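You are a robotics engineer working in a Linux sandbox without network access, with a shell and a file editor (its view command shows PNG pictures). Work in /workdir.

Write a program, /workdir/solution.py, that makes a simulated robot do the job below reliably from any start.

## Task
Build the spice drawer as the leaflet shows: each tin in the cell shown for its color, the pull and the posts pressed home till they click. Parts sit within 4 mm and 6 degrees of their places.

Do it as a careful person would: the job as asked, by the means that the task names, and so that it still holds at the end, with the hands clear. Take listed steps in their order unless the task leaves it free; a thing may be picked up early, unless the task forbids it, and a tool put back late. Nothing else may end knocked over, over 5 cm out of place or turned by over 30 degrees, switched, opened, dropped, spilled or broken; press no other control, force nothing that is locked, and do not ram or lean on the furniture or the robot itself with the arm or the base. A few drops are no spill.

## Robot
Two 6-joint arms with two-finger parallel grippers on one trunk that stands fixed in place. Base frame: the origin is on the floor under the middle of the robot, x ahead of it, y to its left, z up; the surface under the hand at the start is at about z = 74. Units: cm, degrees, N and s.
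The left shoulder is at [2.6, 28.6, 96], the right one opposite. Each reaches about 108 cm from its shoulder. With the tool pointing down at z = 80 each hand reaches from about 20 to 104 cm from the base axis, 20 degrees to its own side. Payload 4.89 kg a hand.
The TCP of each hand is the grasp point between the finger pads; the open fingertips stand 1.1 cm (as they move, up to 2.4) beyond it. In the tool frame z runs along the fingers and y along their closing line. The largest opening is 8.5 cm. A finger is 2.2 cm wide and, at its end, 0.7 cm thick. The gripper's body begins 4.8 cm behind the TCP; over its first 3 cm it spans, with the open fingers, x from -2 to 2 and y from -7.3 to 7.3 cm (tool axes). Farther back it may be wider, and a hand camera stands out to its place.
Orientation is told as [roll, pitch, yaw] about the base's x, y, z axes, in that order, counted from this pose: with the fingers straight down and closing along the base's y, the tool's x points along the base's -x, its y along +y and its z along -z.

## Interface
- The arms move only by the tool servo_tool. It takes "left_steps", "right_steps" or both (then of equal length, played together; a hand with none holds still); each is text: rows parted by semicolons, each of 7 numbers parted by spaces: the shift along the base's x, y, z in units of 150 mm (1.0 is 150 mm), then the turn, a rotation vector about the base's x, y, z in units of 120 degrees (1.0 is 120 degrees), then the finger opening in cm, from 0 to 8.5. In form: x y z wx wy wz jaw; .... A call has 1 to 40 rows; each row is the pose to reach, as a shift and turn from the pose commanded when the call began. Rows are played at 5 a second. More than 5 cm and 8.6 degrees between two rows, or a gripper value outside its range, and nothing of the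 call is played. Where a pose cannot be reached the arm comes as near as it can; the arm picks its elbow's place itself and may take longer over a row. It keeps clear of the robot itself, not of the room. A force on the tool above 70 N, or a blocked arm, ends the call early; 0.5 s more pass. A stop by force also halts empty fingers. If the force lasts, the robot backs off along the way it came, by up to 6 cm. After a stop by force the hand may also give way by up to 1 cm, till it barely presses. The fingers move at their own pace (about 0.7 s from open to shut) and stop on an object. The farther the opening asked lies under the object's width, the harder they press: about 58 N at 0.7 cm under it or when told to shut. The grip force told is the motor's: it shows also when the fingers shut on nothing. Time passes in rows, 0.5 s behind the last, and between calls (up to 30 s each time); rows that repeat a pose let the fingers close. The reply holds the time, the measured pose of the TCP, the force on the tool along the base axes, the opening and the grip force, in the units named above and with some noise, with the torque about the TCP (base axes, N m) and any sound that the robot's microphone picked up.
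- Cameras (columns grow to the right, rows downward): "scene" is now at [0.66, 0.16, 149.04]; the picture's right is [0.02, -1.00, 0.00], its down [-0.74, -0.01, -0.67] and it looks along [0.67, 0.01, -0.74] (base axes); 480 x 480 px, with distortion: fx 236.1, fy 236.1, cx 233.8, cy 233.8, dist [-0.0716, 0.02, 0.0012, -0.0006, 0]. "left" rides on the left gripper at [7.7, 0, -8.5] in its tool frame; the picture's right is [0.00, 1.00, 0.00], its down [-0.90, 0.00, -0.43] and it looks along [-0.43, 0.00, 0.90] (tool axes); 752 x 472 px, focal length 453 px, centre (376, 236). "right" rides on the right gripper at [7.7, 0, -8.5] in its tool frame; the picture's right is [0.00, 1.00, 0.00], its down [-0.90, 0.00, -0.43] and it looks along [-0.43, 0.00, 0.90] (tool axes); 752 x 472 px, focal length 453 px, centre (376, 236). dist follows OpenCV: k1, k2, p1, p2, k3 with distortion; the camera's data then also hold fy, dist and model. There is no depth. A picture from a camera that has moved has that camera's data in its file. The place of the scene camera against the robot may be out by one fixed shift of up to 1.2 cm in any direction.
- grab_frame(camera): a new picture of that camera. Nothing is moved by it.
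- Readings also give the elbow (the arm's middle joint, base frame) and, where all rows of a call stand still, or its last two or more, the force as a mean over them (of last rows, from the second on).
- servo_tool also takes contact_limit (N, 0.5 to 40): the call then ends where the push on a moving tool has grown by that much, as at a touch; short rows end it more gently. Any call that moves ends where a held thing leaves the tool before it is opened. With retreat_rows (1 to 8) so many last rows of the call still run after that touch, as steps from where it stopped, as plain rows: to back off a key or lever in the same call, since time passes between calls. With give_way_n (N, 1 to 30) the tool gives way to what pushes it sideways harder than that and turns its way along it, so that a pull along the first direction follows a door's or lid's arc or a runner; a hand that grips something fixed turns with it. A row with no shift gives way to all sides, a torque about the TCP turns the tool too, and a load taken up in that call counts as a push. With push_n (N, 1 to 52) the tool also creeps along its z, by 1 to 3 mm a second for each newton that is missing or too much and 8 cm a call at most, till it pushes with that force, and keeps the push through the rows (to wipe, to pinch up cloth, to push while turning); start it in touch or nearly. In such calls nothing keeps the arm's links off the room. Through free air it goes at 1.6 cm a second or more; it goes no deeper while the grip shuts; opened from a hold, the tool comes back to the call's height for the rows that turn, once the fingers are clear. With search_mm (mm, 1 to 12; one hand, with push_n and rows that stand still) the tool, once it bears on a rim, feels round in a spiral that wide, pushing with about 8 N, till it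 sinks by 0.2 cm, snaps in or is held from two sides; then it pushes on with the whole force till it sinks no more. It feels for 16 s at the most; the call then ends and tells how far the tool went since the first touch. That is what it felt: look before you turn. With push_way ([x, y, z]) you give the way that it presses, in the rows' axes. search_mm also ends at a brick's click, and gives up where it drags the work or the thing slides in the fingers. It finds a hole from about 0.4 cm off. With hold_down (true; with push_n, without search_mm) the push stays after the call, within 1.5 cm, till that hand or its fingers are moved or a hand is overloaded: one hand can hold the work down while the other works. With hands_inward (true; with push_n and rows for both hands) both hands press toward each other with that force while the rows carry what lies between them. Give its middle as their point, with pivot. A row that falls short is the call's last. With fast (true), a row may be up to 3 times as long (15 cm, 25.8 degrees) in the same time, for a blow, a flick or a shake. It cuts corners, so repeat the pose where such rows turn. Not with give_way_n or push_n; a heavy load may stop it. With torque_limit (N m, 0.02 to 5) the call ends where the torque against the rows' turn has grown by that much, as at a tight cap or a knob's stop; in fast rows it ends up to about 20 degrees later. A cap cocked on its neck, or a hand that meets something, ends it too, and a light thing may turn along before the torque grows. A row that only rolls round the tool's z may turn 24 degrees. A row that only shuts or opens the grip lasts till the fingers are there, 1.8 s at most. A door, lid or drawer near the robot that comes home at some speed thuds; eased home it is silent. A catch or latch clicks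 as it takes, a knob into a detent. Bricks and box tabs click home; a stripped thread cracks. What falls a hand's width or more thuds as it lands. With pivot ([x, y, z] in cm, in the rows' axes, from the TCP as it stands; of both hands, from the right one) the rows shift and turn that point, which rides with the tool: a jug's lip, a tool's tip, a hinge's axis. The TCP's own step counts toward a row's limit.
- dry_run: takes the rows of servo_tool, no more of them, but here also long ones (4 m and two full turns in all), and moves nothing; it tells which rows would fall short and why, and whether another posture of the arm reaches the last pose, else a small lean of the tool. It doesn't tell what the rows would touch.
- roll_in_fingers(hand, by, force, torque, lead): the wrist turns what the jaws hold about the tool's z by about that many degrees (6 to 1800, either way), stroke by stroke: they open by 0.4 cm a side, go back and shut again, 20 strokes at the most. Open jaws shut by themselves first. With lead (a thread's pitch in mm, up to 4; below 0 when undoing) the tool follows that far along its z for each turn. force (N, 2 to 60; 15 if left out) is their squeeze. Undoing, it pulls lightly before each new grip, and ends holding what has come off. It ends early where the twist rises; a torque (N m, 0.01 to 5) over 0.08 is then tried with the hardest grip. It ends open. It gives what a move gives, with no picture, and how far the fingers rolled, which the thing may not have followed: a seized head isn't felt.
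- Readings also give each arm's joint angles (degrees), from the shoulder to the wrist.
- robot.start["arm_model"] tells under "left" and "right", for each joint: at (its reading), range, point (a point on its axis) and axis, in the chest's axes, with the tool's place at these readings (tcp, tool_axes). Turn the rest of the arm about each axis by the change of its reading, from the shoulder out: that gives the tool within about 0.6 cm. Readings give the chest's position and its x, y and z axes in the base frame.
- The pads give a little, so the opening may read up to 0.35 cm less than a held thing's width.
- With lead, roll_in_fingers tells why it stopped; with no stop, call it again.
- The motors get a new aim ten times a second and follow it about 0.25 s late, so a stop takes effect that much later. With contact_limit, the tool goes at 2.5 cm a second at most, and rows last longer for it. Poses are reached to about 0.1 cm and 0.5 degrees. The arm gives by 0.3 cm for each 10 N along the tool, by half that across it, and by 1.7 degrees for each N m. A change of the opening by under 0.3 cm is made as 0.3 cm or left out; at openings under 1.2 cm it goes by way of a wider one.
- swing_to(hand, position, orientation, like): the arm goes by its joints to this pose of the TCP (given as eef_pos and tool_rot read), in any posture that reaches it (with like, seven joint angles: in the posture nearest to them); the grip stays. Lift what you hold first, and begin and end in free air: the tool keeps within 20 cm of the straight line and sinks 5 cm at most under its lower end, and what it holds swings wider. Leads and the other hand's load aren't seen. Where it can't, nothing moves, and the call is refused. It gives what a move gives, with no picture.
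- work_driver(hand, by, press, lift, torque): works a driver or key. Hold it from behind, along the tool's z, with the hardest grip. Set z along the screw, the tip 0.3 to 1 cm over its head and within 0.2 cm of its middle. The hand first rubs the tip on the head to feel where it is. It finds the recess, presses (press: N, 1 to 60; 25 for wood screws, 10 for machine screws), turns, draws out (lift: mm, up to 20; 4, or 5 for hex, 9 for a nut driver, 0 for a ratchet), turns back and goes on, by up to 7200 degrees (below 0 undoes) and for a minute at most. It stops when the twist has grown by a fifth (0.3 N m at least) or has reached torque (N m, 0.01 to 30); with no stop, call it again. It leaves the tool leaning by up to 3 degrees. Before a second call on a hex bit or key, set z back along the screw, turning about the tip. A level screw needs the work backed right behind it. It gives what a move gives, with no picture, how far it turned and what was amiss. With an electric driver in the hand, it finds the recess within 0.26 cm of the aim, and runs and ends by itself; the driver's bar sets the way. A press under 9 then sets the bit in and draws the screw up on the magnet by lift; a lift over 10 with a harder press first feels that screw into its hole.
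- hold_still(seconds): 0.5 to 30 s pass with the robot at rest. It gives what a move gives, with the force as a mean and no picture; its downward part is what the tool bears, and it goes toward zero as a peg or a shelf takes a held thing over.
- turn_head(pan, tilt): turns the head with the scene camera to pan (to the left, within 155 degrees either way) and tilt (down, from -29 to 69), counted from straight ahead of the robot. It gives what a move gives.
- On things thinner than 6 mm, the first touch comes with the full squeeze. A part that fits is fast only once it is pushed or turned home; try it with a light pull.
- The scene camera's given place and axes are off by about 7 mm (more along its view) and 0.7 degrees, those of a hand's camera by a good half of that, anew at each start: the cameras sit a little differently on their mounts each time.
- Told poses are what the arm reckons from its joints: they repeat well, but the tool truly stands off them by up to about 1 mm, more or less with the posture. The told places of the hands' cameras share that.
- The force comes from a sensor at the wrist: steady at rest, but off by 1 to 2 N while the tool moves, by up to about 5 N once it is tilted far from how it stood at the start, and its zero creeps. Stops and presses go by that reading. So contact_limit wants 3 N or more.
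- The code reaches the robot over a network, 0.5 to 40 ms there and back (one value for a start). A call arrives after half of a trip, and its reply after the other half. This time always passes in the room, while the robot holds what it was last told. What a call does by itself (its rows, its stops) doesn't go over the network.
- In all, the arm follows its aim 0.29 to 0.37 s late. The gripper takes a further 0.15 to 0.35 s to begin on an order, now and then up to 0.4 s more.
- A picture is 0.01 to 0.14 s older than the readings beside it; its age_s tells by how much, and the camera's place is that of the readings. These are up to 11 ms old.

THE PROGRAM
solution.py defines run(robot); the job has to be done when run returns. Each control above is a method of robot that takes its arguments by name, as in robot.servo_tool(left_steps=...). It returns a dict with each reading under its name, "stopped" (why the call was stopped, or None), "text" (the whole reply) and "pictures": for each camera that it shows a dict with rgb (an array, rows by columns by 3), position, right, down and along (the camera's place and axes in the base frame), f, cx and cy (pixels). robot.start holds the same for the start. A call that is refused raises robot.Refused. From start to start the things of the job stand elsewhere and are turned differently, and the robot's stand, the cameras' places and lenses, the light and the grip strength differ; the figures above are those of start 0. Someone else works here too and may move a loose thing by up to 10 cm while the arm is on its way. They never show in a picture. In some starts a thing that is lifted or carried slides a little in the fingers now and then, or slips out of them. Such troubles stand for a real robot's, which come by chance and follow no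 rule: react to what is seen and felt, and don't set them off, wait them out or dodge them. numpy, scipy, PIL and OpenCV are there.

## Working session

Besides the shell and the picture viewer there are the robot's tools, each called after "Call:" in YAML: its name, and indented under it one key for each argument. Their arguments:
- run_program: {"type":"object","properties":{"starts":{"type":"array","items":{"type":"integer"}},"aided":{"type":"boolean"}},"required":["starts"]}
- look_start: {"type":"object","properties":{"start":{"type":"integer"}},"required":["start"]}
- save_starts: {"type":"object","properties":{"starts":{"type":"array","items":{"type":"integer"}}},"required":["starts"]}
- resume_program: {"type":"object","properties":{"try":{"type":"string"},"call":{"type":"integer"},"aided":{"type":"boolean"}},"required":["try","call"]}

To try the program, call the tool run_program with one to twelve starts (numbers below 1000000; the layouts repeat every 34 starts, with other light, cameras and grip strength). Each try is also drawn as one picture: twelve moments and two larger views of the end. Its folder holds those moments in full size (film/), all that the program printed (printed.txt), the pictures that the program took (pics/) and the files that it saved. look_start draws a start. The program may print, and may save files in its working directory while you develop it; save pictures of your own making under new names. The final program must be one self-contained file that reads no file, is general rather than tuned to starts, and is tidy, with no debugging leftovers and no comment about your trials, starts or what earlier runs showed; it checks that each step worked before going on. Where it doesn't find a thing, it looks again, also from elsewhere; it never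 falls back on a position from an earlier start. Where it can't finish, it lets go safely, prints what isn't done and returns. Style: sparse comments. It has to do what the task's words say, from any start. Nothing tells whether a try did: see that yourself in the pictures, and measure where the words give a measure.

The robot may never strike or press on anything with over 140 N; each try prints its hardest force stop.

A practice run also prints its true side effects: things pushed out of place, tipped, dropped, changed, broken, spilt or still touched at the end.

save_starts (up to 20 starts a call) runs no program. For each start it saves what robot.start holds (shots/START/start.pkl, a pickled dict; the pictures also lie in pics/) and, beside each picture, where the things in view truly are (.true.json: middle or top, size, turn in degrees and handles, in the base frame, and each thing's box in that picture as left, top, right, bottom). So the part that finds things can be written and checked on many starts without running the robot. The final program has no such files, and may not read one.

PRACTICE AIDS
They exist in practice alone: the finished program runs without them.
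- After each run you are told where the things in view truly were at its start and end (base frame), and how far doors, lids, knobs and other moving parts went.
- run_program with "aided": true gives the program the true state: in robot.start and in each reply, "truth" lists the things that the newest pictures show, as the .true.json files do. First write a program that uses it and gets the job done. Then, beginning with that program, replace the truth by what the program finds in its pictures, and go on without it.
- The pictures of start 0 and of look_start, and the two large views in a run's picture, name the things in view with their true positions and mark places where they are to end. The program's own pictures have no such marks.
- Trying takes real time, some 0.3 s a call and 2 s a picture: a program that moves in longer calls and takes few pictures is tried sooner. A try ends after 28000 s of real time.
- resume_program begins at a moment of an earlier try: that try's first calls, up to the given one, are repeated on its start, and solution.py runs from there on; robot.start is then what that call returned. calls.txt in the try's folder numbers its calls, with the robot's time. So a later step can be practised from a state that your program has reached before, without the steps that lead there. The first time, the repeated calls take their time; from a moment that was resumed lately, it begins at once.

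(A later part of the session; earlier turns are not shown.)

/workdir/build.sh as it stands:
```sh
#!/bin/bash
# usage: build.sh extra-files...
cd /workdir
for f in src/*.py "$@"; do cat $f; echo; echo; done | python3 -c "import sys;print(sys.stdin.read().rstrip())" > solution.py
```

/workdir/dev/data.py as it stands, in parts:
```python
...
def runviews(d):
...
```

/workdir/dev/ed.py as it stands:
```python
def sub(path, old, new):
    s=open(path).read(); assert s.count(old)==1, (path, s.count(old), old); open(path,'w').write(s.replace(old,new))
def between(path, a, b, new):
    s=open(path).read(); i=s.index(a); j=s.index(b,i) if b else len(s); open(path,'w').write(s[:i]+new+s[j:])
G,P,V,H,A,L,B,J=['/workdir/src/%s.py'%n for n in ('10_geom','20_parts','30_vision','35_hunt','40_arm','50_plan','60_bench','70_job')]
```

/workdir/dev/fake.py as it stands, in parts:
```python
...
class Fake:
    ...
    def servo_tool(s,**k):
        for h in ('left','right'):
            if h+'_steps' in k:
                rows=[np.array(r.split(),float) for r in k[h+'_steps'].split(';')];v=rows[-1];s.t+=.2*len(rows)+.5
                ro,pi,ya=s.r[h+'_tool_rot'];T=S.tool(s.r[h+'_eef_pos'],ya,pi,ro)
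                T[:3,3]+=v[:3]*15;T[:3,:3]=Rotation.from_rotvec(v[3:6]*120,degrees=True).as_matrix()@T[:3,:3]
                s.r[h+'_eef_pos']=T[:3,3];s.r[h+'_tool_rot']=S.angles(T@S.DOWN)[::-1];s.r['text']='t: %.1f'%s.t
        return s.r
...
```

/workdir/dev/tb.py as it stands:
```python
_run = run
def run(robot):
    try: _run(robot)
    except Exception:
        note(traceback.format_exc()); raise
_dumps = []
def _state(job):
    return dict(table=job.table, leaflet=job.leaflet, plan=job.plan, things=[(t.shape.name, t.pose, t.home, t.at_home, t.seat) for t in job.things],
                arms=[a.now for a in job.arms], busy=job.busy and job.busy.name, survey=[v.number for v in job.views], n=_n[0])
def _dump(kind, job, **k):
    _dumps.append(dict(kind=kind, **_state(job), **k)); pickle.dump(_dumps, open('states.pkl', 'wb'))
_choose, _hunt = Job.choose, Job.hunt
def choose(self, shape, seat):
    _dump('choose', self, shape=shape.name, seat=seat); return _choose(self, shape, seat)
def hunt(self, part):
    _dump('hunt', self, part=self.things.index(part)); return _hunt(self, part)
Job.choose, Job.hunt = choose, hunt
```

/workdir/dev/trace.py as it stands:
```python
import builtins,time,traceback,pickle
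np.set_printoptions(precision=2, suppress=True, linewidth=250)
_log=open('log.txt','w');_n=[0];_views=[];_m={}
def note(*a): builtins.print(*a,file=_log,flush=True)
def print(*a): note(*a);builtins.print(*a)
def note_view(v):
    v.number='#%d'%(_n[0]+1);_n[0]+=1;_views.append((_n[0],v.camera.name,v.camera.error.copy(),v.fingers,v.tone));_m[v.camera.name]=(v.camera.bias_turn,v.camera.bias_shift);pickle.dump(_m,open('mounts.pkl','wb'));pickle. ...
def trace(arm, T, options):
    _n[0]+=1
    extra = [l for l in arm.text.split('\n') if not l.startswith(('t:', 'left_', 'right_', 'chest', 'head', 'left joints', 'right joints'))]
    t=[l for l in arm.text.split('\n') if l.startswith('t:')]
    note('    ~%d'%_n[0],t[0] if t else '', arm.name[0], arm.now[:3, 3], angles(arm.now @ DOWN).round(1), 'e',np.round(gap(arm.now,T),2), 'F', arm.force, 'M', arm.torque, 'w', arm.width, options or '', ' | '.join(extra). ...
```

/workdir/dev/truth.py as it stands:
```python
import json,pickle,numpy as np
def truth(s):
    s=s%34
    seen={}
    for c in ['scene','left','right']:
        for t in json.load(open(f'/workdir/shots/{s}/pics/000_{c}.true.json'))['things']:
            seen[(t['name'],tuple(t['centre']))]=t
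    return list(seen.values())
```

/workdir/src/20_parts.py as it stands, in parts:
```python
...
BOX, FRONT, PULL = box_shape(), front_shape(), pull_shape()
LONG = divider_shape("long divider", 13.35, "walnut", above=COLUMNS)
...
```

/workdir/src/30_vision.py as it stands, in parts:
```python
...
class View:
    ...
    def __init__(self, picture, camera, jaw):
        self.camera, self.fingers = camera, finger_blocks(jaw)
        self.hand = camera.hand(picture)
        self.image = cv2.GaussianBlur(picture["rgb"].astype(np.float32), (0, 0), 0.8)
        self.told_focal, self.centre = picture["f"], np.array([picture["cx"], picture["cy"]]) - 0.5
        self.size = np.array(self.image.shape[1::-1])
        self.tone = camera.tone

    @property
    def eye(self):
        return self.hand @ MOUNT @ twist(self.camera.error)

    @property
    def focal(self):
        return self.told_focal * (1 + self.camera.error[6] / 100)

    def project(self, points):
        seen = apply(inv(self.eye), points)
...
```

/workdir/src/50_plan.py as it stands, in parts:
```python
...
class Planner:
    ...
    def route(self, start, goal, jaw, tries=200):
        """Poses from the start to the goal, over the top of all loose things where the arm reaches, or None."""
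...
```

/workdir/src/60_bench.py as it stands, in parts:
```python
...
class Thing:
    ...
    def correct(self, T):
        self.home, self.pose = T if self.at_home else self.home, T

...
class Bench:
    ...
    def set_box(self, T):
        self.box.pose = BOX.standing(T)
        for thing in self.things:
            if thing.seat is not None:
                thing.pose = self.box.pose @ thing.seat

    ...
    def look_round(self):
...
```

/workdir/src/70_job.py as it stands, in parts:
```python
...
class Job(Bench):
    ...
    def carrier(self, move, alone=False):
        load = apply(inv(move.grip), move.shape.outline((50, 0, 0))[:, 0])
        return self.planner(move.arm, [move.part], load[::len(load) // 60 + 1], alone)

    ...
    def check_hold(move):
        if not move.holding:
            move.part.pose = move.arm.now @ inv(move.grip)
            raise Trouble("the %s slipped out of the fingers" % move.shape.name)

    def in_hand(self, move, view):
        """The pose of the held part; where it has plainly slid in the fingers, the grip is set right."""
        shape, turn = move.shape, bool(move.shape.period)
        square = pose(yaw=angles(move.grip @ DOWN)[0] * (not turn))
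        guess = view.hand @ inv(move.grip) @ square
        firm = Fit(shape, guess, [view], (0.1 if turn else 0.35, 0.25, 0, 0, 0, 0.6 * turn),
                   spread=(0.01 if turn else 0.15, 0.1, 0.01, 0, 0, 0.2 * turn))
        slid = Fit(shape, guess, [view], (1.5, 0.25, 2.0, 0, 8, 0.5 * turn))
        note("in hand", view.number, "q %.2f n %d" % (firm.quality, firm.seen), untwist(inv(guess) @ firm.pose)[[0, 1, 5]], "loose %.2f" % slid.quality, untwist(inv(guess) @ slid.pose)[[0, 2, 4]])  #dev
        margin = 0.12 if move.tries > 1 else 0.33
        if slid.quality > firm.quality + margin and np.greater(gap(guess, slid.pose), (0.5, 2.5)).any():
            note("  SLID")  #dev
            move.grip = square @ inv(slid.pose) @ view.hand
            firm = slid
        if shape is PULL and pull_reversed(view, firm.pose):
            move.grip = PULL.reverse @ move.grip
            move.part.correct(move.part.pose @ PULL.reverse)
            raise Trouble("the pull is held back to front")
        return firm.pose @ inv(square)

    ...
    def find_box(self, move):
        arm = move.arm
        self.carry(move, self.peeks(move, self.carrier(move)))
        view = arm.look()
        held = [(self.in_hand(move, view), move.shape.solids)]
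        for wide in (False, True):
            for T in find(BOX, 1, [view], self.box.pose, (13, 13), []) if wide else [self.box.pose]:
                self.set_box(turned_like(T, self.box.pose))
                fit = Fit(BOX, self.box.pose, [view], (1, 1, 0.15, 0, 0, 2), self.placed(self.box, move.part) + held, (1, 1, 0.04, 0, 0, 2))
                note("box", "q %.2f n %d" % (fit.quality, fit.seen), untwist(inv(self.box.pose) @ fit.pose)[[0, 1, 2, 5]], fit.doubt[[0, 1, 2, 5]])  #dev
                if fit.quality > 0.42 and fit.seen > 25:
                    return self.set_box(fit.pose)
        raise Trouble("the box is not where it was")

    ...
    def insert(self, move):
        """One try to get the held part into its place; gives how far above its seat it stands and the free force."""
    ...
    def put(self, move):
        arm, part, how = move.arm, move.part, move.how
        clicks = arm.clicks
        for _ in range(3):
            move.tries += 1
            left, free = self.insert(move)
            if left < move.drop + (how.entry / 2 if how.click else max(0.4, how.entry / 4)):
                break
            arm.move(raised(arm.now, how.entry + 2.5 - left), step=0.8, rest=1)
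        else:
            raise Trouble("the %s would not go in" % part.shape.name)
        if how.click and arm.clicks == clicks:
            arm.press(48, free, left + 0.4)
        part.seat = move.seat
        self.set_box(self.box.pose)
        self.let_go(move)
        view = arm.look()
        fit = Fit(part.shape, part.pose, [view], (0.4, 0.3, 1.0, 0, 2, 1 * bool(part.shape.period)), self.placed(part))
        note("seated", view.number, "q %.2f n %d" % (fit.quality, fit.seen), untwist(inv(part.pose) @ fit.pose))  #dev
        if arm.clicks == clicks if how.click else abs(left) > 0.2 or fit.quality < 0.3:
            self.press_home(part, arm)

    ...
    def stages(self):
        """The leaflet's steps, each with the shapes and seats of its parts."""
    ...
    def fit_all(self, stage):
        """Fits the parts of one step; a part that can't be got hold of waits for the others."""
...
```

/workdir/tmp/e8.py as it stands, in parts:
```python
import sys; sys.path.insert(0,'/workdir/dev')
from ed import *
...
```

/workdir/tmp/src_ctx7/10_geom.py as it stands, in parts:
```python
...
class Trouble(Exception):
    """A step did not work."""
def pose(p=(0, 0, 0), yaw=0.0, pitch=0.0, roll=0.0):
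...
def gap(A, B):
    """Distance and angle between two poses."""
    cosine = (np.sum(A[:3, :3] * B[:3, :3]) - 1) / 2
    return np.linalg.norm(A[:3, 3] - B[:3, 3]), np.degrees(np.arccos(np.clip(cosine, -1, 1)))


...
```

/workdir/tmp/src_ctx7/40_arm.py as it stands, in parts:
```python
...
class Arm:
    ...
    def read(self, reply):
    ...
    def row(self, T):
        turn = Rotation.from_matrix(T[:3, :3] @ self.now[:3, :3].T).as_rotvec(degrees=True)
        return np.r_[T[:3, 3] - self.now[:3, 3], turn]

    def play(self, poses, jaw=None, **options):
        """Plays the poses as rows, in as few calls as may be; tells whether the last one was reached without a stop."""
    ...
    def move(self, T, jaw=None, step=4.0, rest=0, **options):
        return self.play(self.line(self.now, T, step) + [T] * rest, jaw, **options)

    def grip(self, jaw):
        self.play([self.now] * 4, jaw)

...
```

View /workdir/tmp/v.png

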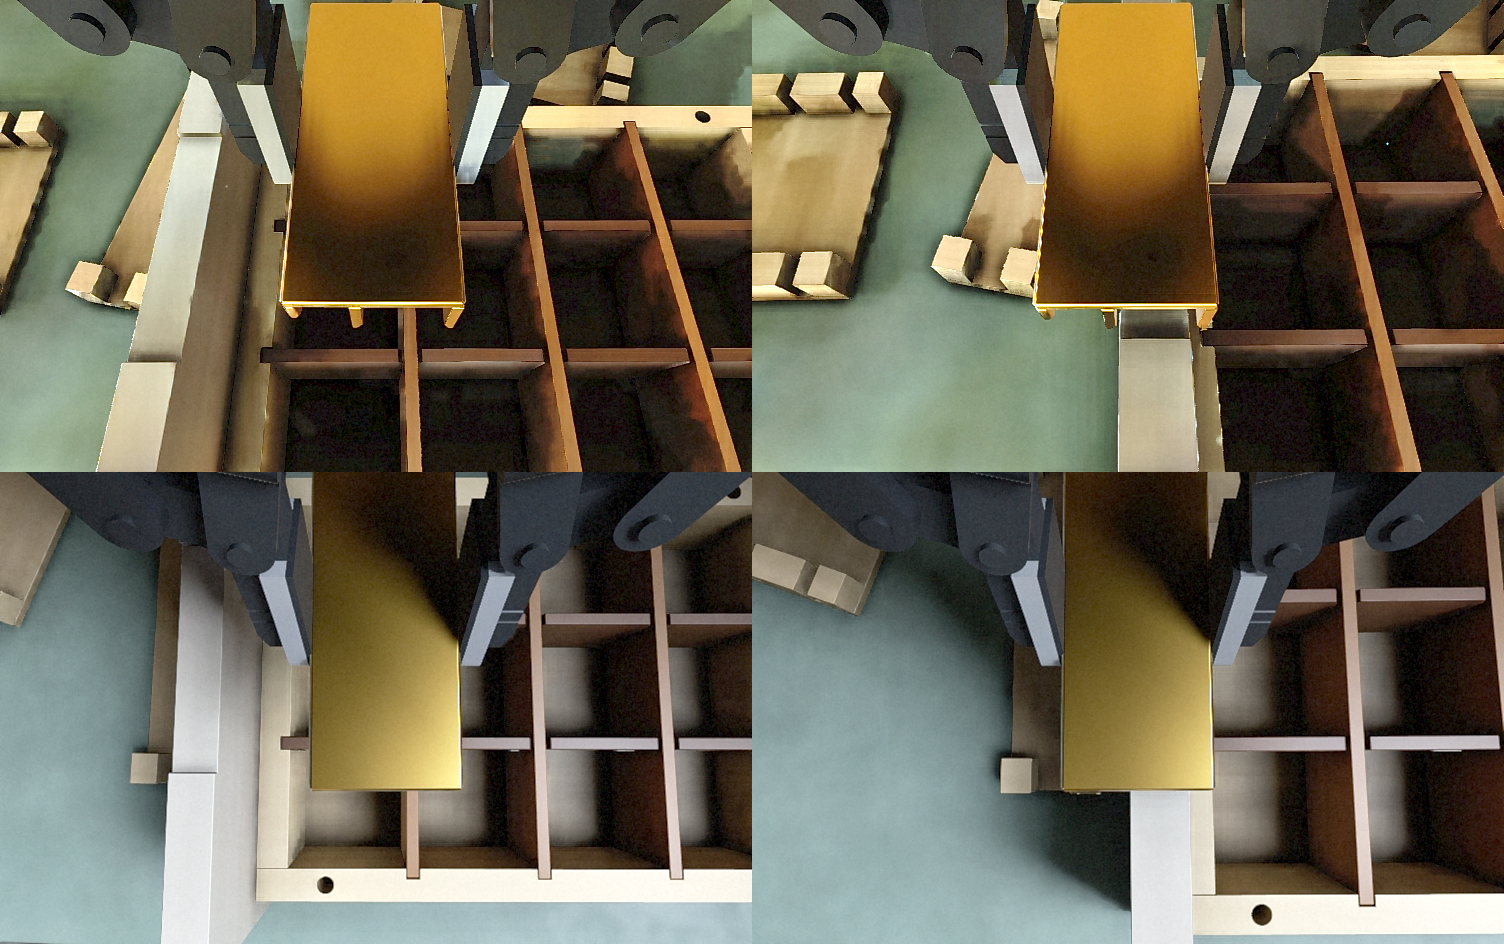

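```bash
cd /workdir && cat > tmp/e9.py <<'EOF'
import sys; sys.path.insert(0,'/workdir/dev')
from ed import *
sub(J,'''                if fit.quality > 0.42 and fit.seen > 25:
                    return self.set_box(fit.pose)''','''                expected = not wide and np.less(gap(fit.pose, self.box.pose), (0.3, 0.7)).all()
                if fit.quality > (0.25 if expected else 0.42) and fit.seen > 25:
                    return self.set_box(fit.pose)''')
sub(J,'''        if fit.quality > 0.42 and fit.seen > 25:
            self.set_box(fit.pose @''','''        if fit.quality * min(fit.seen, 25) > 10.5:
            self.set_box(fit.pose @''')
sub(J,'''            move.grip = PULL.reverse @ move.grip
            move.part.correct(move.part.pose @ PULL.reverse)
''','''            move.reverse()
''')
sub(J,'''    @property
    def holding(self):''','''    def reverse(self):
        """Takes the part to be the other way round than was thought."""
        self.grip = self.shape.reverse @ self.grip
        self.part.correct(self.part.pose @ self.shape.reverse)

    @property
    def holding(self):''')
sub(J,'''        else:
            raise Trouble("the %s would not go in"''','''        else:
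            if part.shape is PULL:
                move.reverse()
            raise Trouble("the %s would not go in"''')
EOF
python3 tmp/e9.py; cat > dev/slip.py <<'EOF'
DROPS = {"long": .5, "short": .5, "front": 0, "pull": .7, "tin": .5, "post": .5, "rail": .6}
_carry = Job.carry
def carry(self, move, goals):
    if self.drop_now:
        self.drop_now = False
        arm = move.arm
        goals = list(goals)
        path = goals and self.carrier(move).route(arm.now, goals[0], move.width)
        if path:
            path = path + [path[-1]] * 8
            n = int(self.rng.integers(1, 6))
            rows = [arm.row(T) for T in path[:n + 3]]
            text = "; ".join(" ".join("%.6f" % v for v in (*r[:3] / 15, *r[3:] / 120, 0 if k < n - 1 else min(8.5, move.width + 0.6))) for k, r in enumerate(rows))
            arm.read(arm.robot.servo_tool(**{arm.name + "_steps": text})); trace(arm, arm.now, {})
            arm.play([arm.now] * 5, min(8.5, move.width + 0.6))
            arm.grip(0)
            note("DROP", move.shape.name, n, arm.now[:3, 3])
            self.check_hold(move)
    _carry(self, move, goals)
Job.carry = carry
_fit = Job.fit
def fit(self, holds):
    part = holds[0].part
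    if id(part) not in self.seen:
        self.seen.add(id(part))
        self.drop_now = self.rng.uniform() < [v for k, v in DROPS.items() if k in part.shape.name][0]
    _fit(self, holds)
Job.fit = fit
_choose2 = Job.choose
def choose(self, shape, seat):
    try: return _choose2(self, shape, seat)
    except Trouble:
        self.nones += 1
        if self.nones > 2: raise Giveup("no plan")
        raise
Job.choose = choose
class Giveup(Exception): pass
def build(self):
    self.drop_now, self.seen = False, set()
    self.look_round()
    self.rng = np.random.default_rng(int(abs(self.box.pose[0, 3]) * 1000))
    for stage in self.stages():
        self.nones = 0
        try:
            self.fit_all(stage)
        except (Trouble, Giveup) as t:
            note("FAILED", stage[0][0].name, t)
            if stage[0][0] in (LONG, FRONT): raise Trouble(str(t))
Job.build = build
EOF
./build.sh dev/trace.py dev/tb.py dev/slip.py && python3 -c "import solution"; rm -f log.txt
```

```text
(no output)
```

Call:
run_program:
  starts: [59,66,69,73,76,79]

```text
start 59: the program ran to its end; ended at 2681 s after 1161 calls; force stops 0; side effects: none; picture: runs/022_start59/film.png
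truly, at the start (base frame, cm): spice drawer box middle [69.9, 6.4, 77.1], turned -90.0 degrees; long divider middle [90.6, -3.1, 77.3], turned -88.0 degrees; long divider middle [94.2, -3.0, 77.3], turned -88.0 degrees; short divider middle [73.7, 44.1, 77.3], turned -7.0 degrees; short divider middle [73.2, 40.4, 77.3], turned -7.0 degrees; short divider middle [72.8, 36.6, 77.3], turned -7.0 degrees; slotted drawer front middle [72.3, 25.9, 80.6], turned -88.0 degrees; paprika tin middle [64.0, -28.8, 77.9], turned 79.0 degrees; basil tin middle [82.8, -50.0, 77.9], turned -71.0 degrees; curry tin middle [65.8, -19.0, 77.9], turned 83.0 degrees; salt tin middle [90.1, -35.5, 77.9], turned -148.0 degrees; gallery rail middle [69.6, -37.3, 76.1], turned -6.0 degrees; gallery rail middle [69.2, -41.4, 76.1], turned -6.0 degrees; edge pull middle [90.8, 29.6, 74.9], turned -162.0 degrees; rail post middle [81.4, -16.8, 78.1], turned -100.0 degrees; rail post middle [80.6, -21.0, 78.1], turned -100.0 degrees
truly, at the end (base frame, cm): spice drawer box middle [69.9, 6.4, 77.1], turned -90.0 degrees; long divider middle [66.6, 5.8, 77.5], turned -90.0 degrees; long divider middle [73.2, 5.9, 77.5], turned -90.0 degrees; short divider middle [69.9, 12.4, 77.5], turned 0.0 degrees; short divider middle [69.9, 5.9, 77.5], turned 0.0 degrees; short divider middle [71.3, 31.1, 74.3], turned 1.0 degrees; slotted drawer front middle [69.9, 21.3, 80.2], turned -90.0 degrees; paprika tin middle [69.9, 15.6, 78.7], turned -35.0 degrees; basil tin middle [76.6, 9.1, 78.7], turned -25.0 degrees; curry tin middle [63.3, 2.5, 78.7], turned 83.0 degrees; salt tin middle [69.8, -4.1, 78.7], turned -148.0 degrees; gallery rail middle [59.6, 5.9, 84.3], turned -90.0 degrees; gallery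 rail middle [79.5, 6.0, 82.9], turned -94.0 degrees; edge pull middle [97.3, 34.7, 75.1], turned 173.0 degrees; rail post middle [80.3, 16.9, 81.9], turned -106.0 degrees; rail post middle [59.5, 16.8, 81.9], turned -105.0 degrees
The spice drawer is built.

start 66: the program ran to its end; ended at 1919 s after 529 calls; force stops 0; side effects: none; picture: runs/022_start66/film.png
truly, at the start (base frame, cm): spice drawer box middle [68.7, 4.9, 77.1], turned -90.0 degrees; long divider middle [86.7, -1.3, 77.3], turned -88.0 degrees; long divider middle [90.3, -1.1, 77.3], turned -88.0 degrees; short divider middle [77.0, 44.1, 77.3], turned -19.0 degrees; short divider middle [75.7, 40.5, 77.3], turned -19.0 degrees; short divider middle [74.5, 36.9, 77.3], turned -19.0 degrees; slotted drawer front middle [74.0, 27.2, 80.6], turned -90.0 degrees; paprika tin middle [71.3, -48.0, 77.9], turned -136.0 degrees; basil tin middle [71.9, -23.7, 77.9], turned -84.0 degrees; curry tin middle [63.5, -18.7, 77.9], turned -84.0 degrees; salt tin middle [62.4, -27.8, 77.9], turned -143.0 degrees; gallery rail middle [75.1, -36.1, 76.1], turned -2.0 degrees; gallery rail middle [75.0, -40.3, 76.1], turned -2.0 degrees; edge pull middle [95.7, 29.7, 74.9], turned 148.0 degrees; rail post middle [81.5, -14.4, 78.1], turned -89.0 degrees; rail post middle [81.6, -18.6, 78.1], turned -89.0 degrees
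truly, at the end (base frame, cm): spice drawer box middle [68.6, 4.9, 77.1], turned -90.0 degrees; long divider middle [82.8, -0.3, 75.5], turned -90.0 degrees; long divider middle [65.3, 4.3, 77.5], turned -90.0 degrees; short divider middle [77.0, 44.1, 77.3], turned -19.0 degrees; short divider middle [75.7, 40.5, 77.3], turned -19.0 degrees; short divider middle [74.5, 36.9, 77.3], turned -19.0 degrees; slotted drawer front middle [74.0, 27.2, 80.6], turned -90.0 degrees; paprika tin middle [71.3, -48.0, 77.9], turned -136.0 degrees; basil tin middle [71.9, -23.7, 77.9], turned -84.0 degrees; curry tin middle [63.5, -18.7, 77.9], turned -84.0 degrees; salt tin middle [62.4, -27.8, 77.9], turned -143.0 degrees; gallery rail middle [75.1, -36.1, 76.1], turned -2.0 degrees; gallery rail middle [75.0, -40.3, 76.1], turned -2.0 degrees; edge pull middle [95.7, 29.7, 74.9], turned 148.0 degrees; rail post middle [81.5, -14.5, 78.1], turned -89.0 degrees; rail post middle [81.6, -18.6, 78.1], turned -89.0 degrees
Stopped: no plan. Not fitted: front, blue tin, yellow tin, green tin, red tin, short divider, short divider, short divider, long divider, post, post, post, post, rail, rail, pull.

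start 69: the program ran to its end; ended at 484 s after 162 calls; force stops 0; side effects: none; picture: runs/022_start69/film.png
truly, at the start (base frame, cm): spice drawer box middle [68.6, 4.3, 77.1], turned 82.0 degrees; long divider middle [86.9, 2.0, 77.3], turned -96.0 degrees; long divider middle [90.4, 1.6, 77.3], turned -96.0 degrees; short divider middle [77.9, 42.9, 77.3], turned -26.0 degrees; short divider middle [76.2, 39.5, 77.3], turned -26.0 degrees; short divider middle [74.6, 36.1, 77.3], turned -26.0 degrees; slotted drawer front middle [71.7, 26.4, 80.6], turned -92.0 degrees; paprika tin middle [60.7, -28.5, 77.9], turned 178.0 degrees; basil tin middle [94.4, -28.2, 77.9], turned 8.0 degrees; curry tin middle [62.1, -18.6, 77.9], turned -36.0 degrees; salt tin middle [72.2, -27.2, 77.9], turned -84.0 degrees; gallery rail middle [80.5, -40.0, 76.1], turned 18.0 degrees; gallery rail middle [81.8, -44.0, 76.1], turned 18.0 degrees; edge pull middle [93.0, 45.5, 74.9], turned -30.0 degrees; rail post middle [81.2, -18.6, 78.1], turned -81.0 degrees; rail post middle [81.9, -22.7, 78.1], turned -81.0 degrees
truly, at the end (base frame, cm): spice drawer box middle [68.6, 4.3, 77.1], turned 82.0 degrees; long divider middle [71.9, 4.3, 77.5], turned -98.0 degrees; long divider middle [92.5, 1.5, 76.3], turned -88.0 degrees; short divider middle [77.9, 42.9, 77.3], turned -26.0 degrees; short divider middle [76.2, 39.5, 77.3], turned -26.0 degrees; short divider middle [74.6, 36.1, 77.3], turned -26.0 degrees; slotted drawer front middle [71.7, 26.4, 80.6], turned -92.0 degrees; paprika tin middle [60.7, -28.5, 77.9], turned 178.0 degrees; basil tin middle [94.4, -28.2, 77.9], turned 8.0 degrees; curry tin middle [62.1, -18.6, 77.9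], turned -36.0 degrees; salt tin middle [72.2, -27.2, 77.9], turned -84.0 degrees; gallery rail middle [80.5, -40.0, 76.1], turned 18.0 degrees; gallery rail middle [81.8, -44.0, 76.1], turned 18.0 degrees; edge pull middle [93.0, 45.5, 74.9], turned -30.0 degrees; rail post middle [81.2, -18.6, 78.1], turned -81.0 degrees; rail post middle [81.9, -22.7, 78.1], turned -81.0 degrees
Stopped: the long divider was not found. Not fitted: front, blue tin, yellow tin, green tin, red tin, short divider, short divider, short divider, long divider, post, post, post, post, rail, rail, pull.

start 73: the program ran to its end; ended at 1736 s after 824 calls; force stops 0; side effects: none; picture: runs/022_start73/film.png
truly, at the start (base frame, cm): spice drawer box middle [69.0, 4.2, 77.1], turned -93.0 degrees; long divider middle [89.3, 2.7, 77.3], turned -94.0 degrees; long divider middle [92.8, 2.4, 77.3], turned -94.0 degrees; short divider middle [72.5, 43.1, 77.3], turned 5.0 degrees; short divider middle [72.8, 39.3, 77.3], turned 5.0 degrees; short divider middle [73.2, 35.5, 77.3], turned 5.0 degrees; slotted drawer front middle [70.6, 25.4, 80.6], turned -88.0 degrees; paprika tin middle [66.7, -20.9, 77.9], turned 85.0 degrees; basil tin middle [67.7, -29.6, 77.9], turned -87.0 degrees; curry tin middle [84.1, -18.0, 77.9], turned 3.0 degrees; salt tin middle [70.7, -49.1, 77.9], turned 150.0 degrees; gallery rail middle [74.4, -37.5, 76.1], turned 2.0 degrees; gallery rail middle [74.5, -41.7, 76.1], turned 2.0 degrees; edge pull middle [91.1, 23.8, 74.9], turned 148.0 degrees; rail post middle [76.2, -19.8, 78.1], turned -90.0 degrees; rail post middle [76.3, -24.0, 78.1], turned -90.0 degrees
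truly, at the end (base frame, cm): spice drawer box middle [69.0, 4.2, 77.1], turned -93.0 degrees; long divider middle [65.7, 3.9, 77.5], turned -93.0 degrees; long divider middle [72.3, 3.5, 77.5], turned -93.0 degrees; short divider middle [68.6, -2.9, 77.5], turned -3.0 degrees; short divider middle [69.4, 10.3, 77.5], turned -3.0 degrees; short divider middle [69.0, 3.7, 77.5], turned -3.0 degrees; slotted drawer front middle [69.9, 19.2, 80.2], turned -93.0 degrees; paprika tin middle [69.6, 13.5, 78.7], turned 82.0 degrees; basil tin middle [75.9, 6.6, 78.7], turned -32.0 degrees; curry tin middle [62.2, 0.8, 78.7], turned 0.0 degrees; salt tin middle [68.5, -6.2, 78.7], turned 125.0 degrees; gallery rail middle [58.6, 4.3, 84.3], turned -93.0 degrees; gallery rail middle [79.4, 3.1, 84.3], turned 87.0 degrees; edge pull middle [69.9, 20.0, 85.2], turned -93.0 degrees
The spice drawer is built.

start 76: the program ran to its end; ended at 2133 s after 969 calls; force stops 0; side effects: none; picture: runs/022_start76/film.png
truly, at the start (base frame, cm): spice drawer box middle [69.6, 4.9, 77.1], turned -88.0 degrees; long divider middle [89.7, 3.7, 77.3], turned -88.0 degrees; long divider middle [93.3, 3.8, 77.3], turned -88.0 degrees; short divider middle [69.9, 45.0, 77.3], turned -12.0 degrees; short divider middle [69.0, 41.3, 77.3], turned -12.0 degrees; short divider middle [68.2, 37.6, 77.3], turned -12.0 degrees; slotted drawer front middle [83.2, 25.4, 80.6], turned -85.0 degrees; paprika tin middle [91.3, -41.4, 77.9], turned 90.0 degrees; basil tin middle [103.3, -28.1, 77.9], turned -111.0 degrees; curry tin middle [92.2, -23.1, 77.9], turned -167.0 degrees; salt tin middle [69.5, -27.9, 77.9], turned -83.0 degrees; gallery rail middle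 [71.3, -36.7, 76.1], turned -2.0 degrees; gallery rail middle [71.2, -40.9, 76.1], turned -2.0 degrees; edge pull middle [89.0, 39.3, 74.9], turned 118.0 degrees; rail post middle [82.1, -18.7, 78.1], turned -82.0 degrees; rail post middle [82.7, -22.8, 78.1], turned -82.0 degrees
truly, at the end (base frame, cm): spice drawer box middle [69.6, 4.8, 77.1], turned -88.0 degrees; long divider middle [66.3, 4.2, 77.5], turned -88.0 degrees; long divider middle [72.9, 4.4, 77.5], turned -88.0 degrees; short divider middle [69.6, 4.3, 77.5], turned 2.0 degrees; short divider middle [69.8, -2.3, 77.5], turned 2.0 degrees; short divider middle [69.3, 10.9, 77.5], turned 2.0 degrees; slotted drawer front middle [69.1, 19.8, 80.2], turned -88.0 degrees; paprika tin middle [69.2, 14.3, 78.7], turned -23.0 degrees; basil tin middle [76.0, 7.9, 78.7], turned -80.0 degrees; curry tin middle [63.2, 0.8, 78.7], turned -165.0 degrees; salt tin middle [69.9, -5.6, 78.7], turned -82.0 degrees; gallery rail middle [59.2, 4.0, 84.3], turned -88.0 degrees; gallery rail middle [79.1, 4.8, 82.8], turned 87.0 degrees; edge pull middle [69.1, 20.6, 85.2], turned -88.0 degrees; rail post middle [79.6, 15.7, 81.9], turned 29.0 degrees; rail post middle [109.8, -34.4, 74.7], turned 166.0 degrees
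The spice drawer is built.

start 79: the program ran to its end; ended at 1480 s after 427 calls; force stops 0; side effects: none; picture: runs/022_start79/film.png
truly, at the start (base frame, cm): spice drawer box middle [69.6, 4.9, 77.1], turned -89.0 degrees; long divider middle [89.5, -1.1, 77.3], turned -77.0 degrees; long divider middle [93.0, -0.3, 77.3], turned -77.0 degrees; short divider middle [75.4, 43.7, 77.3], turned -37.0 degrees; short divider middle [73.1, 40.7, 77.3], turned -37.0 degrees; short divider middle [70.8, 37.6, 77.3], turned -37.0 degrees; slotted drawer front middle [72.2, 25.4, 80.6], turned -92.0 degrees; paprika tin middle [60.3, -21.2, 77.9], turned -124.0 degrees; basil tin middle [71.8, -19.7, 77.9], turned 158.0 degrees; curry tin middle [78.4, -51.7, 77.9], turned 91.0 degrees; salt tin middle [92.9, -28.3, 77.9], turned -100.0 degrees; gallery rail middle [62.8, -34.1, 76.1], turned 27.0 degrees; gallery rail middle [64.7, -37.9, 76.1], turned 27.0 degrees; edge pull middle [108.8, 34.2, 74.9], turned -157.0 degrees; rail post middle [83.8, -18.4, 78.1], turned -88.0 degrees; rail post middle [83.9, -22.6, 78.1], turned -88.0 degrees
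truly, at the end (base frame, cm): spice drawer box middle [69.6, 4.9, 77.1], turned -89.0 degrees; long divider middle [89.3, -0.8, 77.3], turned -77.0 degrees; long divider middle [66.3, 4.3, 77.5], turned -89.0 degrees; short divider middle [75.4, 43.7, 77.3], turned -37.0 degrees; short divider middle [73.1, 40.7, 77.3], turned -37.0 degrees; short divider middle [70.8, 37.6, 77.3], turned -37.0 degrees; slotted drawer front middle [72.2, 25.4, 80.6], turned -92.0 degrees; paprika tin middle [60.3, -21.2, 77.9], turned -124.0 degrees; basil tin middle [71.8, -19.7, 77.9], turned 158.0 degrees; curry tin middle [78.4, -51.7, 77.9], turned 91.0 degrees; salt tin middle [92.9, -28.3, 77.9], turned -100.0 degrees; gallery rail middle [62.8, -34.1, 76.1], turned 27.0 degrees; gallery rail middle [64.7, -37.9, 76.1], turned 27.0 degrees; edge pull middle [108.8, 34.2, 74.9], turned -157.0 degrees; rail post middle [83.8, -18.4, 78.1], turned -88.0 degrees; rail post middle [84.1, -26.8, 78.1], turned -88.0 degrees
Stopped: the long divider was not found. Not fitted: front, blue tin, yellow tin, green tin, red tin, short divider, short divider, short divider, long divider, post, post, post, post, rail, rail, pull.
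```

```bash
cd /workdir && for s in 59 66 69 73 76 79; do echo "== $s"; grep -E "^(DROP|TROUBLE|FAILED|found|hunt|seated|which way up)" runs/022_start$s/log.txt | grep -v "slipped out" | sed -E "s/ +/ /g; s/\[ /[/g; s/ \]/]/g; s/seated #([0-9]+).*/ok \1/; s/hunt [a-z ]+\['#([0-9]+)[^]]*\]/h\1/; s/ divider//; s/TROUBLE/T/; s/no arm can bring.*/NOPLAN/; s/([0-9]\.[0-9])[0-9]/\1/g" | awk '{printf "%s%s", (/^(DROP|FAILED)/?"\n":" | "), $0}' | cut -c1-900; echo; done
```

```text
== 59
 | ok 61
DROP long 1 [86.5 -4.5 89.7] | h92 q 0.3 off 9.0 [94.1 -3.3 77.2] [-0. -0.0 1.] | h98 q 0.5 off 0.0 [94.0 -3.3 77.2] [0. 0. 1.] | which way up 132.3 | found long [94.0 -3.3 77.3] [92.3 -0. 0.] | ok 125
DROP short 5 [67.7 20.3 97.3] | h155 q 0.6 off 11.3 [71.0 31.1 75.2] [-0. -0.9 0.4] | which way up 33.8 | found short [71.0 31.1 75.2] [-179.6 0.1 -66.2] | ok 182
DROP short 2 [67.7 36.4 97.4] | h212 q 0.6 off 0.0 [71.0 31.1 75.2] [0. -0.9 0.3] | which way up 38.0 | found short [71.0 31.1 75.2] [-179.5 -0.0 -66.7] | h218 q 0.5 off 4.6 [72.1 40.4 77.3] [0. -0. 1.] | which way up 40.4 | found short [72.1 40.4 77.3] [173.7 -0. -0.] | ok 245 | T NOPLAN | h265 q 0.6 off 0.0 [71.1 31.1 75.2] [0. -0.9 0.3] | which way up 56.9 | found short [71.1 31.1 75.2] [-179.5 -0.0 -66.9] | T NOPLAN | h289 q 0.6 off 0.0 [71.1 31.1 75.2] [0. -0.9 0.4] | which way up 54.2 | found short [71.1 31.1 75.2] [-179.5 -0.1 -66.5]
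FAILED short no plan | ok 317
DROP pull 2 [85.9 26.0 91.4] | h349 q 0.6 off 14.0 [97.1 34.5 75.0] [-0.0 0.5 0.8] | h356 q 0.7 off 0.0 [97.2 34.5 74.9] [-0. 0.4 0.8] | found pull [97.2 34.5 74.9] [83.0 0.2 29.0] | T NOPLAN | h380 q 0.7 off 0.1 [97.1 34.5 75.1] [-0. 0.5 0.8] | found pull [97.1 34.5 75.1] [83.3 0.0 30.5] | T NOPLAN | h404 q 0.7 off 0.0 [97.1 34.5 75.0] [-0.0 0.5 0.8] | found pull [97.1 34.5 75.0] [83.2 0.3 30.1]
FAILED pull no plan | ok 432 | ok 456 | ok 479
DROP red tin 3 [65.9 -16.2 95.8] | h509 q 0.5 off 9.7 [74.5 -12.0 76.8] [0.9 -0.1 -0.] | found red tin [74.5 -12.0 76.8] [169.9 90. 180.] | ok 546
DROP post 3 [73.7 -16.7 93.0] | h579 q 0.2 off 11.1 [65.5 -9.2 74.9] [0. 1. 0.0] | h585 q 0.2 off 16.1 [71.8 5.5 78.0] [-0.5 0.8 0.0] | h609 q 0.2 off 0.0 [59.9 -37.1 76.9] [0.1 -0.4 0.8] | h615 q 0.3 off 4.9 [64.2 -39.4 76.5] [-1. -0. -0.0] | h638 q 0.3 off 8.7 [122.7 43.3 74.8] [-0.1 -0.9 -0.1] | found post [64.2 -39.4 76.5] [170.9 90. -180.] | T the fingers missed the post | h670 q 0.2 off 0.4 [63.9 -39.3 76.7] [-0.9 -0. 0.2] | h676 q 0.2 off 0.2 [64.1 -39.3 76.9] [-0.9 -0.0 -0.1] | h699 q 0.2 off 1.1 [68.1 5.5 75.5] [-1. 0. 0.0] | h706 q 0.4 off 4.2 [70.9 8.7 74.5] [0.0 1. 0.0] | found post [70.9 8.7 74.7] [-0.8 90. 0.] | ok 738 | ok 765 | ok 794 | T NOPLAN | h813 q 0.2 off 12.6 [79.9 17.5 78.2] [0.1 -0.1 0.9] | h819 q 0.3 off 10.5 [73.3 9.3 76.8] [-0.0 0.6 0.7] | h844 q 0.2 off 0.2 [64.3 -39.4 76.4] [-1. -0. 0.0] | h850 q 0.3 off 0.0 [64.3 -39.4 76.4] [-1. 0. 0.1] | h873 q 0.3 off 2
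FAILED post no plan | T the rail is not where it was
DROP rail 1 [65.3 -33.6 90.4] | h1022 q 0.7 off 7.3 [66.8 -41.8 76.0] [0. -0.0 1.] | found rail [66.8 -41.8 76.1] [-5.8 -0. -0.] | T the fingers missed the rail | h1053 q 0.8 off 3.9 [69.5 -39.0 76.1] [0.0 -0.0 1.] | found rail [69.5 -39.0 76.1] [169.1 -0. -0.0] | ok 1080 | T NOPLAN
DROP rail 5 [71.4 -35.6 90.6] | h1131 q 0.5 off 2.9 [66. -40.2 76.0] [-0. 0.0 1.] | found rail [66. -40.2 76.1] [-164.6 0. 0.] | ok 1159

== 66

DROP long 3 [71.4 3.1 92.2] | h68 q 0.2 off 14.9 [81.2 -7.7 77.8] [-0.1 -0.6 0.7] | h74 q 0.3 off 1.0 [81.5 -6.8 77.9] [-0.0 -0.5 0.8] | h98 q 0.4 off 22.0 [77.7 16.2 77.4] [0.0 -0.0 -1.] | h104 q 0.4 off 8.3 [78.3 7.9 78.4] [0. 0.0 1.] | which way up 28.0 | found long [78.3 7.9 78.4] [-90.1 -0. -180.] | T the fingers missed the long | h136 q 0.3 off 3.6 [78.5 4.3 79.1] [-0. 0.1 -0.9] | h143 q 0.4 off 0.1 [78.4 4.3 77.4] [-0. 0.0 -1.] | h149 q 0.4 off 2.5 [78.2 6.8 77.5] [-0. -0.1 -0.9] | which way up 12.4 | found long [78.2 6.8 77.5] [-90.1 0. -179.9]
DROP long 2 [78.9 2.0 90.6] | h185 q 0.4 off 16.3 [90.9 -3.2 77.8] [0. 0.2 0.9] | h192 q 0.3 off 15.7 [78.3 6.0 78.0] [-0. 0.0 1.] | h216 q 0.3 off 14.5 [78.1 6.8 77.3] [-0. -0.1 -0.9] | h222 q 0.4 off 2.5 [78.4 4.3 77.5] [0.0 0. 1.] | which way up 1.3 | found long [78.4 4.3 77.3] [89.9 -0. 0.] | h229 q 0.3 off 12.7 [91.3 -1.2 77.1] [-0.0 0.3 -0.9] | h235 q 0.3 off 31.5 [60.5 -8.2 77.3] [0.0 0.1 0.9] | h259 q 0.3 off 0.5 [91.7 -0.8 77.4] [-0.0 -0.4 -0.8] | h265 q 0.3 off 0.4 [91.4 -1.0 77.6] [0.0 0.4 0.8] | h289 q 0.3 off 1.7 [91.9 -0.6 76.4] [0.0 0.4 -0.9] | which way up 20.6 | found long [91.7 -0.8 77.4] [-87.2 0.9 -150.3] | T the fingers missed the long | h320 q 0.4 off 0.1 [78.4 4.3 77.6] [0. -0. -1.] | h326 q 0.4 off 0.0 [78.4 4.3 77.7] [0. -0.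 1.] | h332 q 0.4 off 0.1 [78.4 4.3 77.6] [0. 0. -1.] | which way up 19.5 | found long [78.4 4.3 77.7] [89.8 -0. 180.] | h338 q 0.2 off 24.3 
FAILED long no plan

== 69
 | ok 63
DROP long 2 [79. 3. 90.6] | h95 q 0.1 off 8.2 [87.0 5.7 75.1] [0.0 0.9 -0.3] | h101 q 0.1 off 14.5 [73.2 10.2 77.5] [0. -0.0 -1.] | h125 q 0.2 off 30.4 [82.5 -27.9 77.6] [-0.0 -0.9 -0.4] | h132 q 0.2 off 3.4 [84.1 -30.9 78.4] [-0. -0.4 -0.8] | h156 q 0.2 off 32.9 [84.1 -30.9 78.4] [-0. -0.4 -0.8]
FAILED long the long divider was not found

== 73
 | ok 61
DROP long 2 [81.2 1.0 90.6] | h93 q 0.5 off 11.5 [92.8 2.6 77.2] [0. 0. 1.] | which way up 84.2 | found long [92.8 2.6 77.3] [-93.5 -0. 0.] | ok 120
DROP short 1 [67.3 38.8 97.3] | h150 q 0.5 off 0.4 [72.4 39.3 77.3] [-0. 0.0 1.] | h156 q 0.5 off 0.0 [72.4 39.3 77.5] [-0.0 0. 1.] | which way up 53.1 | found short [72.4 39.3 77.3] [4.8 0. 0.] | ok 183 | ok 206 | ok 229 | ok 255
DROP pull 3 [86.7 21.4 91.3] | h287 q 0.6 off 5.9 [92.6 21.1 75.9] [0. 1. -0.0] | found pull [92.6 21.1 75.9] [62.1 -0. 90.] | ok 327
DROP blue tin 1 [70.3 -44.3 95.8] | h357 q 0.6 off 6.2 [75.7 -48. 76.8] [-1. 0.0 -0.0] | found blue tin [75.7 -48. 76.8] [-169.5 90. -180.] | ok 390 | ok 415
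DROP green tin 3 [69.0 -16.8 95.9] | h445 q 0.5 off 18.3 [73.5 -34.5 77.8] [0.1 -0.9 0.3] | h452 q 0.5 off 0.0 [73.5 -34.5 77.9] [0.1 -0.9 0.3] | found green tin [73.5 -34.5 77.9] [-16.7 69.1 0.] | ok 479 | ok 503 | T the post is not where it was | ok 550
DROP post 3 [69.6 -19.3 93.2] | h582 q 0.4 off 15.9 [78.9 -32.3 77.0] [0.2 -0.9 -0.0] | h588 q 0.5 off 0.0 [78.9 -32.3 77.0] [0.2 -0.9 -0.0] | found post [78.9 -32.3 77.0] [100.5 90. 180.] | ok 626 | ok 656 | ok 685
DROP rail 5 [68.1 -19.4 90.8] | h717 q 0.7 off 12.4 [73.5 -28.8 76.7] [0.1 0.9 0.0] | h723 q 0.8 off 0.0 [73.5 -28.8 76.6] [-0.1 -0.9 0.0] | found rail [73.5 -28.8 76.6] [-157.1 9.2 -88.5] | ok 756
DROP rail 4 [70.8 -25.8 90.8] | h789 q 0.7 off 13.0 [74.8 -36.4 75.4] [-0.0 -0.0 1.] | h795 q 0.7 off 0.0 [74.8 -36.4 75.5] [0.0 0.0 1.] | found rail [74.8 -36.4 75.5] [-168.6 -4.6 1.9] | ok 822

== 76
 | ok 63 | ok 87
DROP short 3 [64.6 33.4 97.4] | h125 q 0.5 off 9.1 [68.3 41.4 77.3] [0. 0.0 1.] | which way up 42.9 | found short [68.3 41.4 77.3] [-12.5 -0. 0.] | ok 154
DROP short 2 [64.8 41.9 97.4] | h184 q 0.4 off 4.5 [69.3 45.3 77.3] [-0. -0.1 0.9] | h190 q 0.4 off 0.0 [69.3 45.3 77.3] [0. 0.1 0.9] | h196 q 0.4 off 0.0 [69.3 45.3 77.3] [-0. -0.1 0.9] | which way up 84.0 | found short [69.3 45.3 77.3] [-12.2 0. -0.0] | ok 223 | T the short is not where it was | ok 267 | ok 292 | ok 320 | ok 346 | T the fingers missed the yellow tin | ok 398 | ok 423
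DROP red tin 5 [82.1 -21.0 95.8] | h454 q 0.6 off 7.7 [88.4 -25.5 77.7] [-0. 0. 1.] | found red tin [88.4 -25.5 77.9] [58.7 0. 0.] | ok 483
DROP post 2 [79.3 -23.5 93.1] | h515 q 0.5 off 11.6 [83.3 -34.3 77.] [0. 1. 0.0] | h521 q 0.4 off 0.0 [83.3 -34.3 77.0] [-0.5 0.8 0.0] | found post [83.3 -34.3 77.] [10.7 90. 0.] | ok 572 | ok 601
DROP post 1 [81.2 -20.3 93.0] | h633 q 0.4 off 17.1 [82.1 -37.0 77.4] [0.5 0.4 0.7] | h640 q 0.3 off 1.5 [81.5 -38.4 76.6] [0.0 1. 0.0] | h665 q 0.3 off 0.1 [82.1 -37. 78.1] [0.4 0.3 0.8] | h671 q 0.4 off 0.1 [82.2 -37. 77.5] [0.4 0.3 0.8] | found post [82.2 -37. 77.5] [178.3 35.1 0.] | T the fingers missed the post | h702 q 0.3 off 0.0 [82.1 -37. 77.6] [-0.5 0. -0.8] | h708 q 0.4 off 3.4 [79.9 -39.4 75.8] [-0.7 0.6 0.0] | h715 q 0.4 off 0.1 [79.8 -39.4 75.8] [-0.7 0.6 -0.0] | found post [79.8 -39.4 75.8] [88.2 90. 180.]
DROP post 5 [79.7 1.6 92.9] | h751 q 0.3 off 3.9 [82.8 -36.8 77.4] [-0.1 0.2 0.9] | h757 q 0.5 off 22.2 [80.0 -14.8 74.6] [-0.6 -0.7 0.0] | h764 q 0.4 off 0.0 [80.0 -14.8 74.6] [1. -0. 0.0] | h770 q 0.4 off 0.0 [80.0 -14.8 74.6] [-1. -0. 0.0] | found post [80.0 -14.8 74.7] [-89.5 90. 0.] | h777 q 0.2 off 16.9 [79.4 -14.8 77.2] [0.6 -0.1 0.7] | h783 q 0.3 off 0.6 [79.9 -14.9 75.6] [-0.0 -0.9 -0.1] | h807 q 0.4 off 0.2 [79.9 -39.2 75.5] [0.9 -0.2 -0.2] | found post [79.9 -39.2 75.5] [90.7 75.1 -180.] | ok 846 | T NOPLAN | h866 q 0.3 off 0.0 [79.9 -39.2 75.6] [-0.9 0.0 -0.2] | h872 q 0.4 off 0.2 [79.8 -39.4 75.8] [-1. -0.0 -0.0] | h878 q 0.4 off 0.0 [79.8 -39.4 75.7] [-1. -0.0 -0.0] | found post [79.8 -39.4 75.7] [88.8 90. 180.] | T NOPLAN | h902 q 0.3 off 0.2 [79.9 -39.3 75.6] [-0.9 0.0 -0.1] | h908 q 0.4 off 0.1 [79.9 -39.4 75.7] [-1. 0.0 -0.0] | h914 q 0.4 off 0.0 [79.8 -39.4 75.8] [-1. 
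FAILED post no plan | ok 942 | ok 967

== 79

DROP long 2 [80.6 3.1 93.1] | h75 q 0.2 off 12.7 [91.5 -6.8 77.3] [-0.0 0.2 -0.9] | h81 q 0.3 off 10.6 [89.5 3.5 77.0] [0.0 0.4 -0.9] | h105 q 0.4 off 12.2 [79.1 4.4 78.2] [-0.1 -0.1 0.9] | h111 q 0.4 off 0.1 [79.1 4.3 77.8] [-0.1 -0.1 0.9] | which way up 20.6 | found long [79.1 4.3 77.8] [90.4 8.2 -6.2] | ok 140 | T NOPLAN | h160 q 0.4 off 0.3 [79.1 4.6 77.6] [0.0 0.1 -0.9] | h166 q 0.4 off 0.1 [79.2 4.7 77.3] [0. 0.1 -0.9] | h172 q 0.3 off 15.9 [92.3 -4.3 78.4] [-0.0 0.8 -0.6] | h178 q 0.4 off 17.9 [79.2 7.9 76.9] [0. -0.0 1.] | which way up 29.2 | found long [79.2 4.7 77.3] [91.3 -0. 179.9] | T NOPLAN | h202 q 0.4 off 6.7 [80.8 -1.7 77.4] [-0. 0.0 -1.] | h208 q 0.2 off 9.5 [89.3 2.4 77.2] [0. -0.2 0.9] | h232 q 0.3 off 13.5 [78.6 4.1 78.1] [-0.0 0.0 -1.] | h238 q 0.3 off 0.8 [79.3 4.0 78.6] [-0.0 -0. -1.] | which way up 5.3 | found long [80.8 -1.7 77.3] [91.3 0. -0.] | T the fingers m
FAILED long the long divider was not found
```

```bash
cd /workdir/dev && cat t_hunt.py | head -50; python3 - <<'EOF'
from data import *
ims=[]
for s,ks in ((66,(68,70)),(69,(95,97)),(79,(75,77))):
    V=runviews('/workdir/runs/022_start%d'%s)
    for k in ks:
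        im=cv2.imread(V[k].file)[::-1,::-1].astype(float);ims.append((255*np.clip(im/np.quantile(im,.995),0,1)**.55).astype(np.uint8))
cv2.imwrite('../tmp/v.png',np.vstack([np.hstack(ims[i:i+2]) for i in (0,2,4)]))
EOF
```

```text
from data import *
import time
names={s.name:s for s in [S.BOX,S.POST_RACK,*S.STOCK]}
rows=[]
want=sys.argv[1].split(',');starts=list(map(int,sys.argv[2:])) or (0,2,3,4,8,17)
for n in starts:
    d='/workdir/runs/018_start%d'%n;V=runviews(d);groups,spots,things,table=pickle.load(open(d+'/drops.pkl','rb'))
    around=[(T,s) for _,T,s,r in things]+[(T,r) for _,T,s,r in things if r]
    around.append((pickle.load(open(d+'/bench.pkl','rb'))[1]@S.pose(pitch=30),[S.block((-0.7,6),(-22,22),(0,30.5))]))
    sv=[V[int(x[1:])] for x in groups['survey']]
    for v in sv: v.tone=S.table_tone(v,table)
    ims=[]
    for k,(name,p,home) in enumerate(spots):
        if not any(w in name for w in want) or (name=='post' and spots[k-1][0]=='post'): continue
        sh=names[name];t0=time.time()
        views=sv+[V[int(x[1:])] for x in groups[k]]
        F=S.find_fallen(sh,views,S.pose((*p[:2],74),S.angles(table)[0]),(20,20) if 'long' not in name else (26,26),around)
        q,T=F
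        print(n,name,'%.0fs'%(time.time()-t0),'mid',S.apply(T,(sh.low+sh.high)/2).round(1),'z',T[:3,2].round(2),'%.2f'%q,flush=True)
        P=S.apply(T,S.core_and_shell(sh)[0])
        for v in sorted(views,key=lambda v:S.gap(v.eye,T)[0]-40*v.shows(P,around).mean())[:2]:
            im=overlay(v,[(sh,T)],around,sc=2);px=v.project(P).mean(0);h=int(np.clip(np.ptp(v.project(P),axis=0).max()*1.3,110,420))
            c=((v.size-px)*2);im=cv2.getRectSubPix(im,(2*h,2*h),tuple(map(float,c)));im=cv2.resize(im,(300,300),interpolation=cv2.INTER_AREA)
            cv2.putText(im,'%d %s'%(n,name),(5,15),0,.5,(0,255,255),1);ims.append(im)
    rows+=ims
while len(rows)%6: rows.append(rows[0]*0)
cv2.imwrite('../tmp/%s.png'%os.environ.get('O','v'),np.vstack([np.hstack(rows[i:i+6]) for i in range(0,len(rows),6)]))
```

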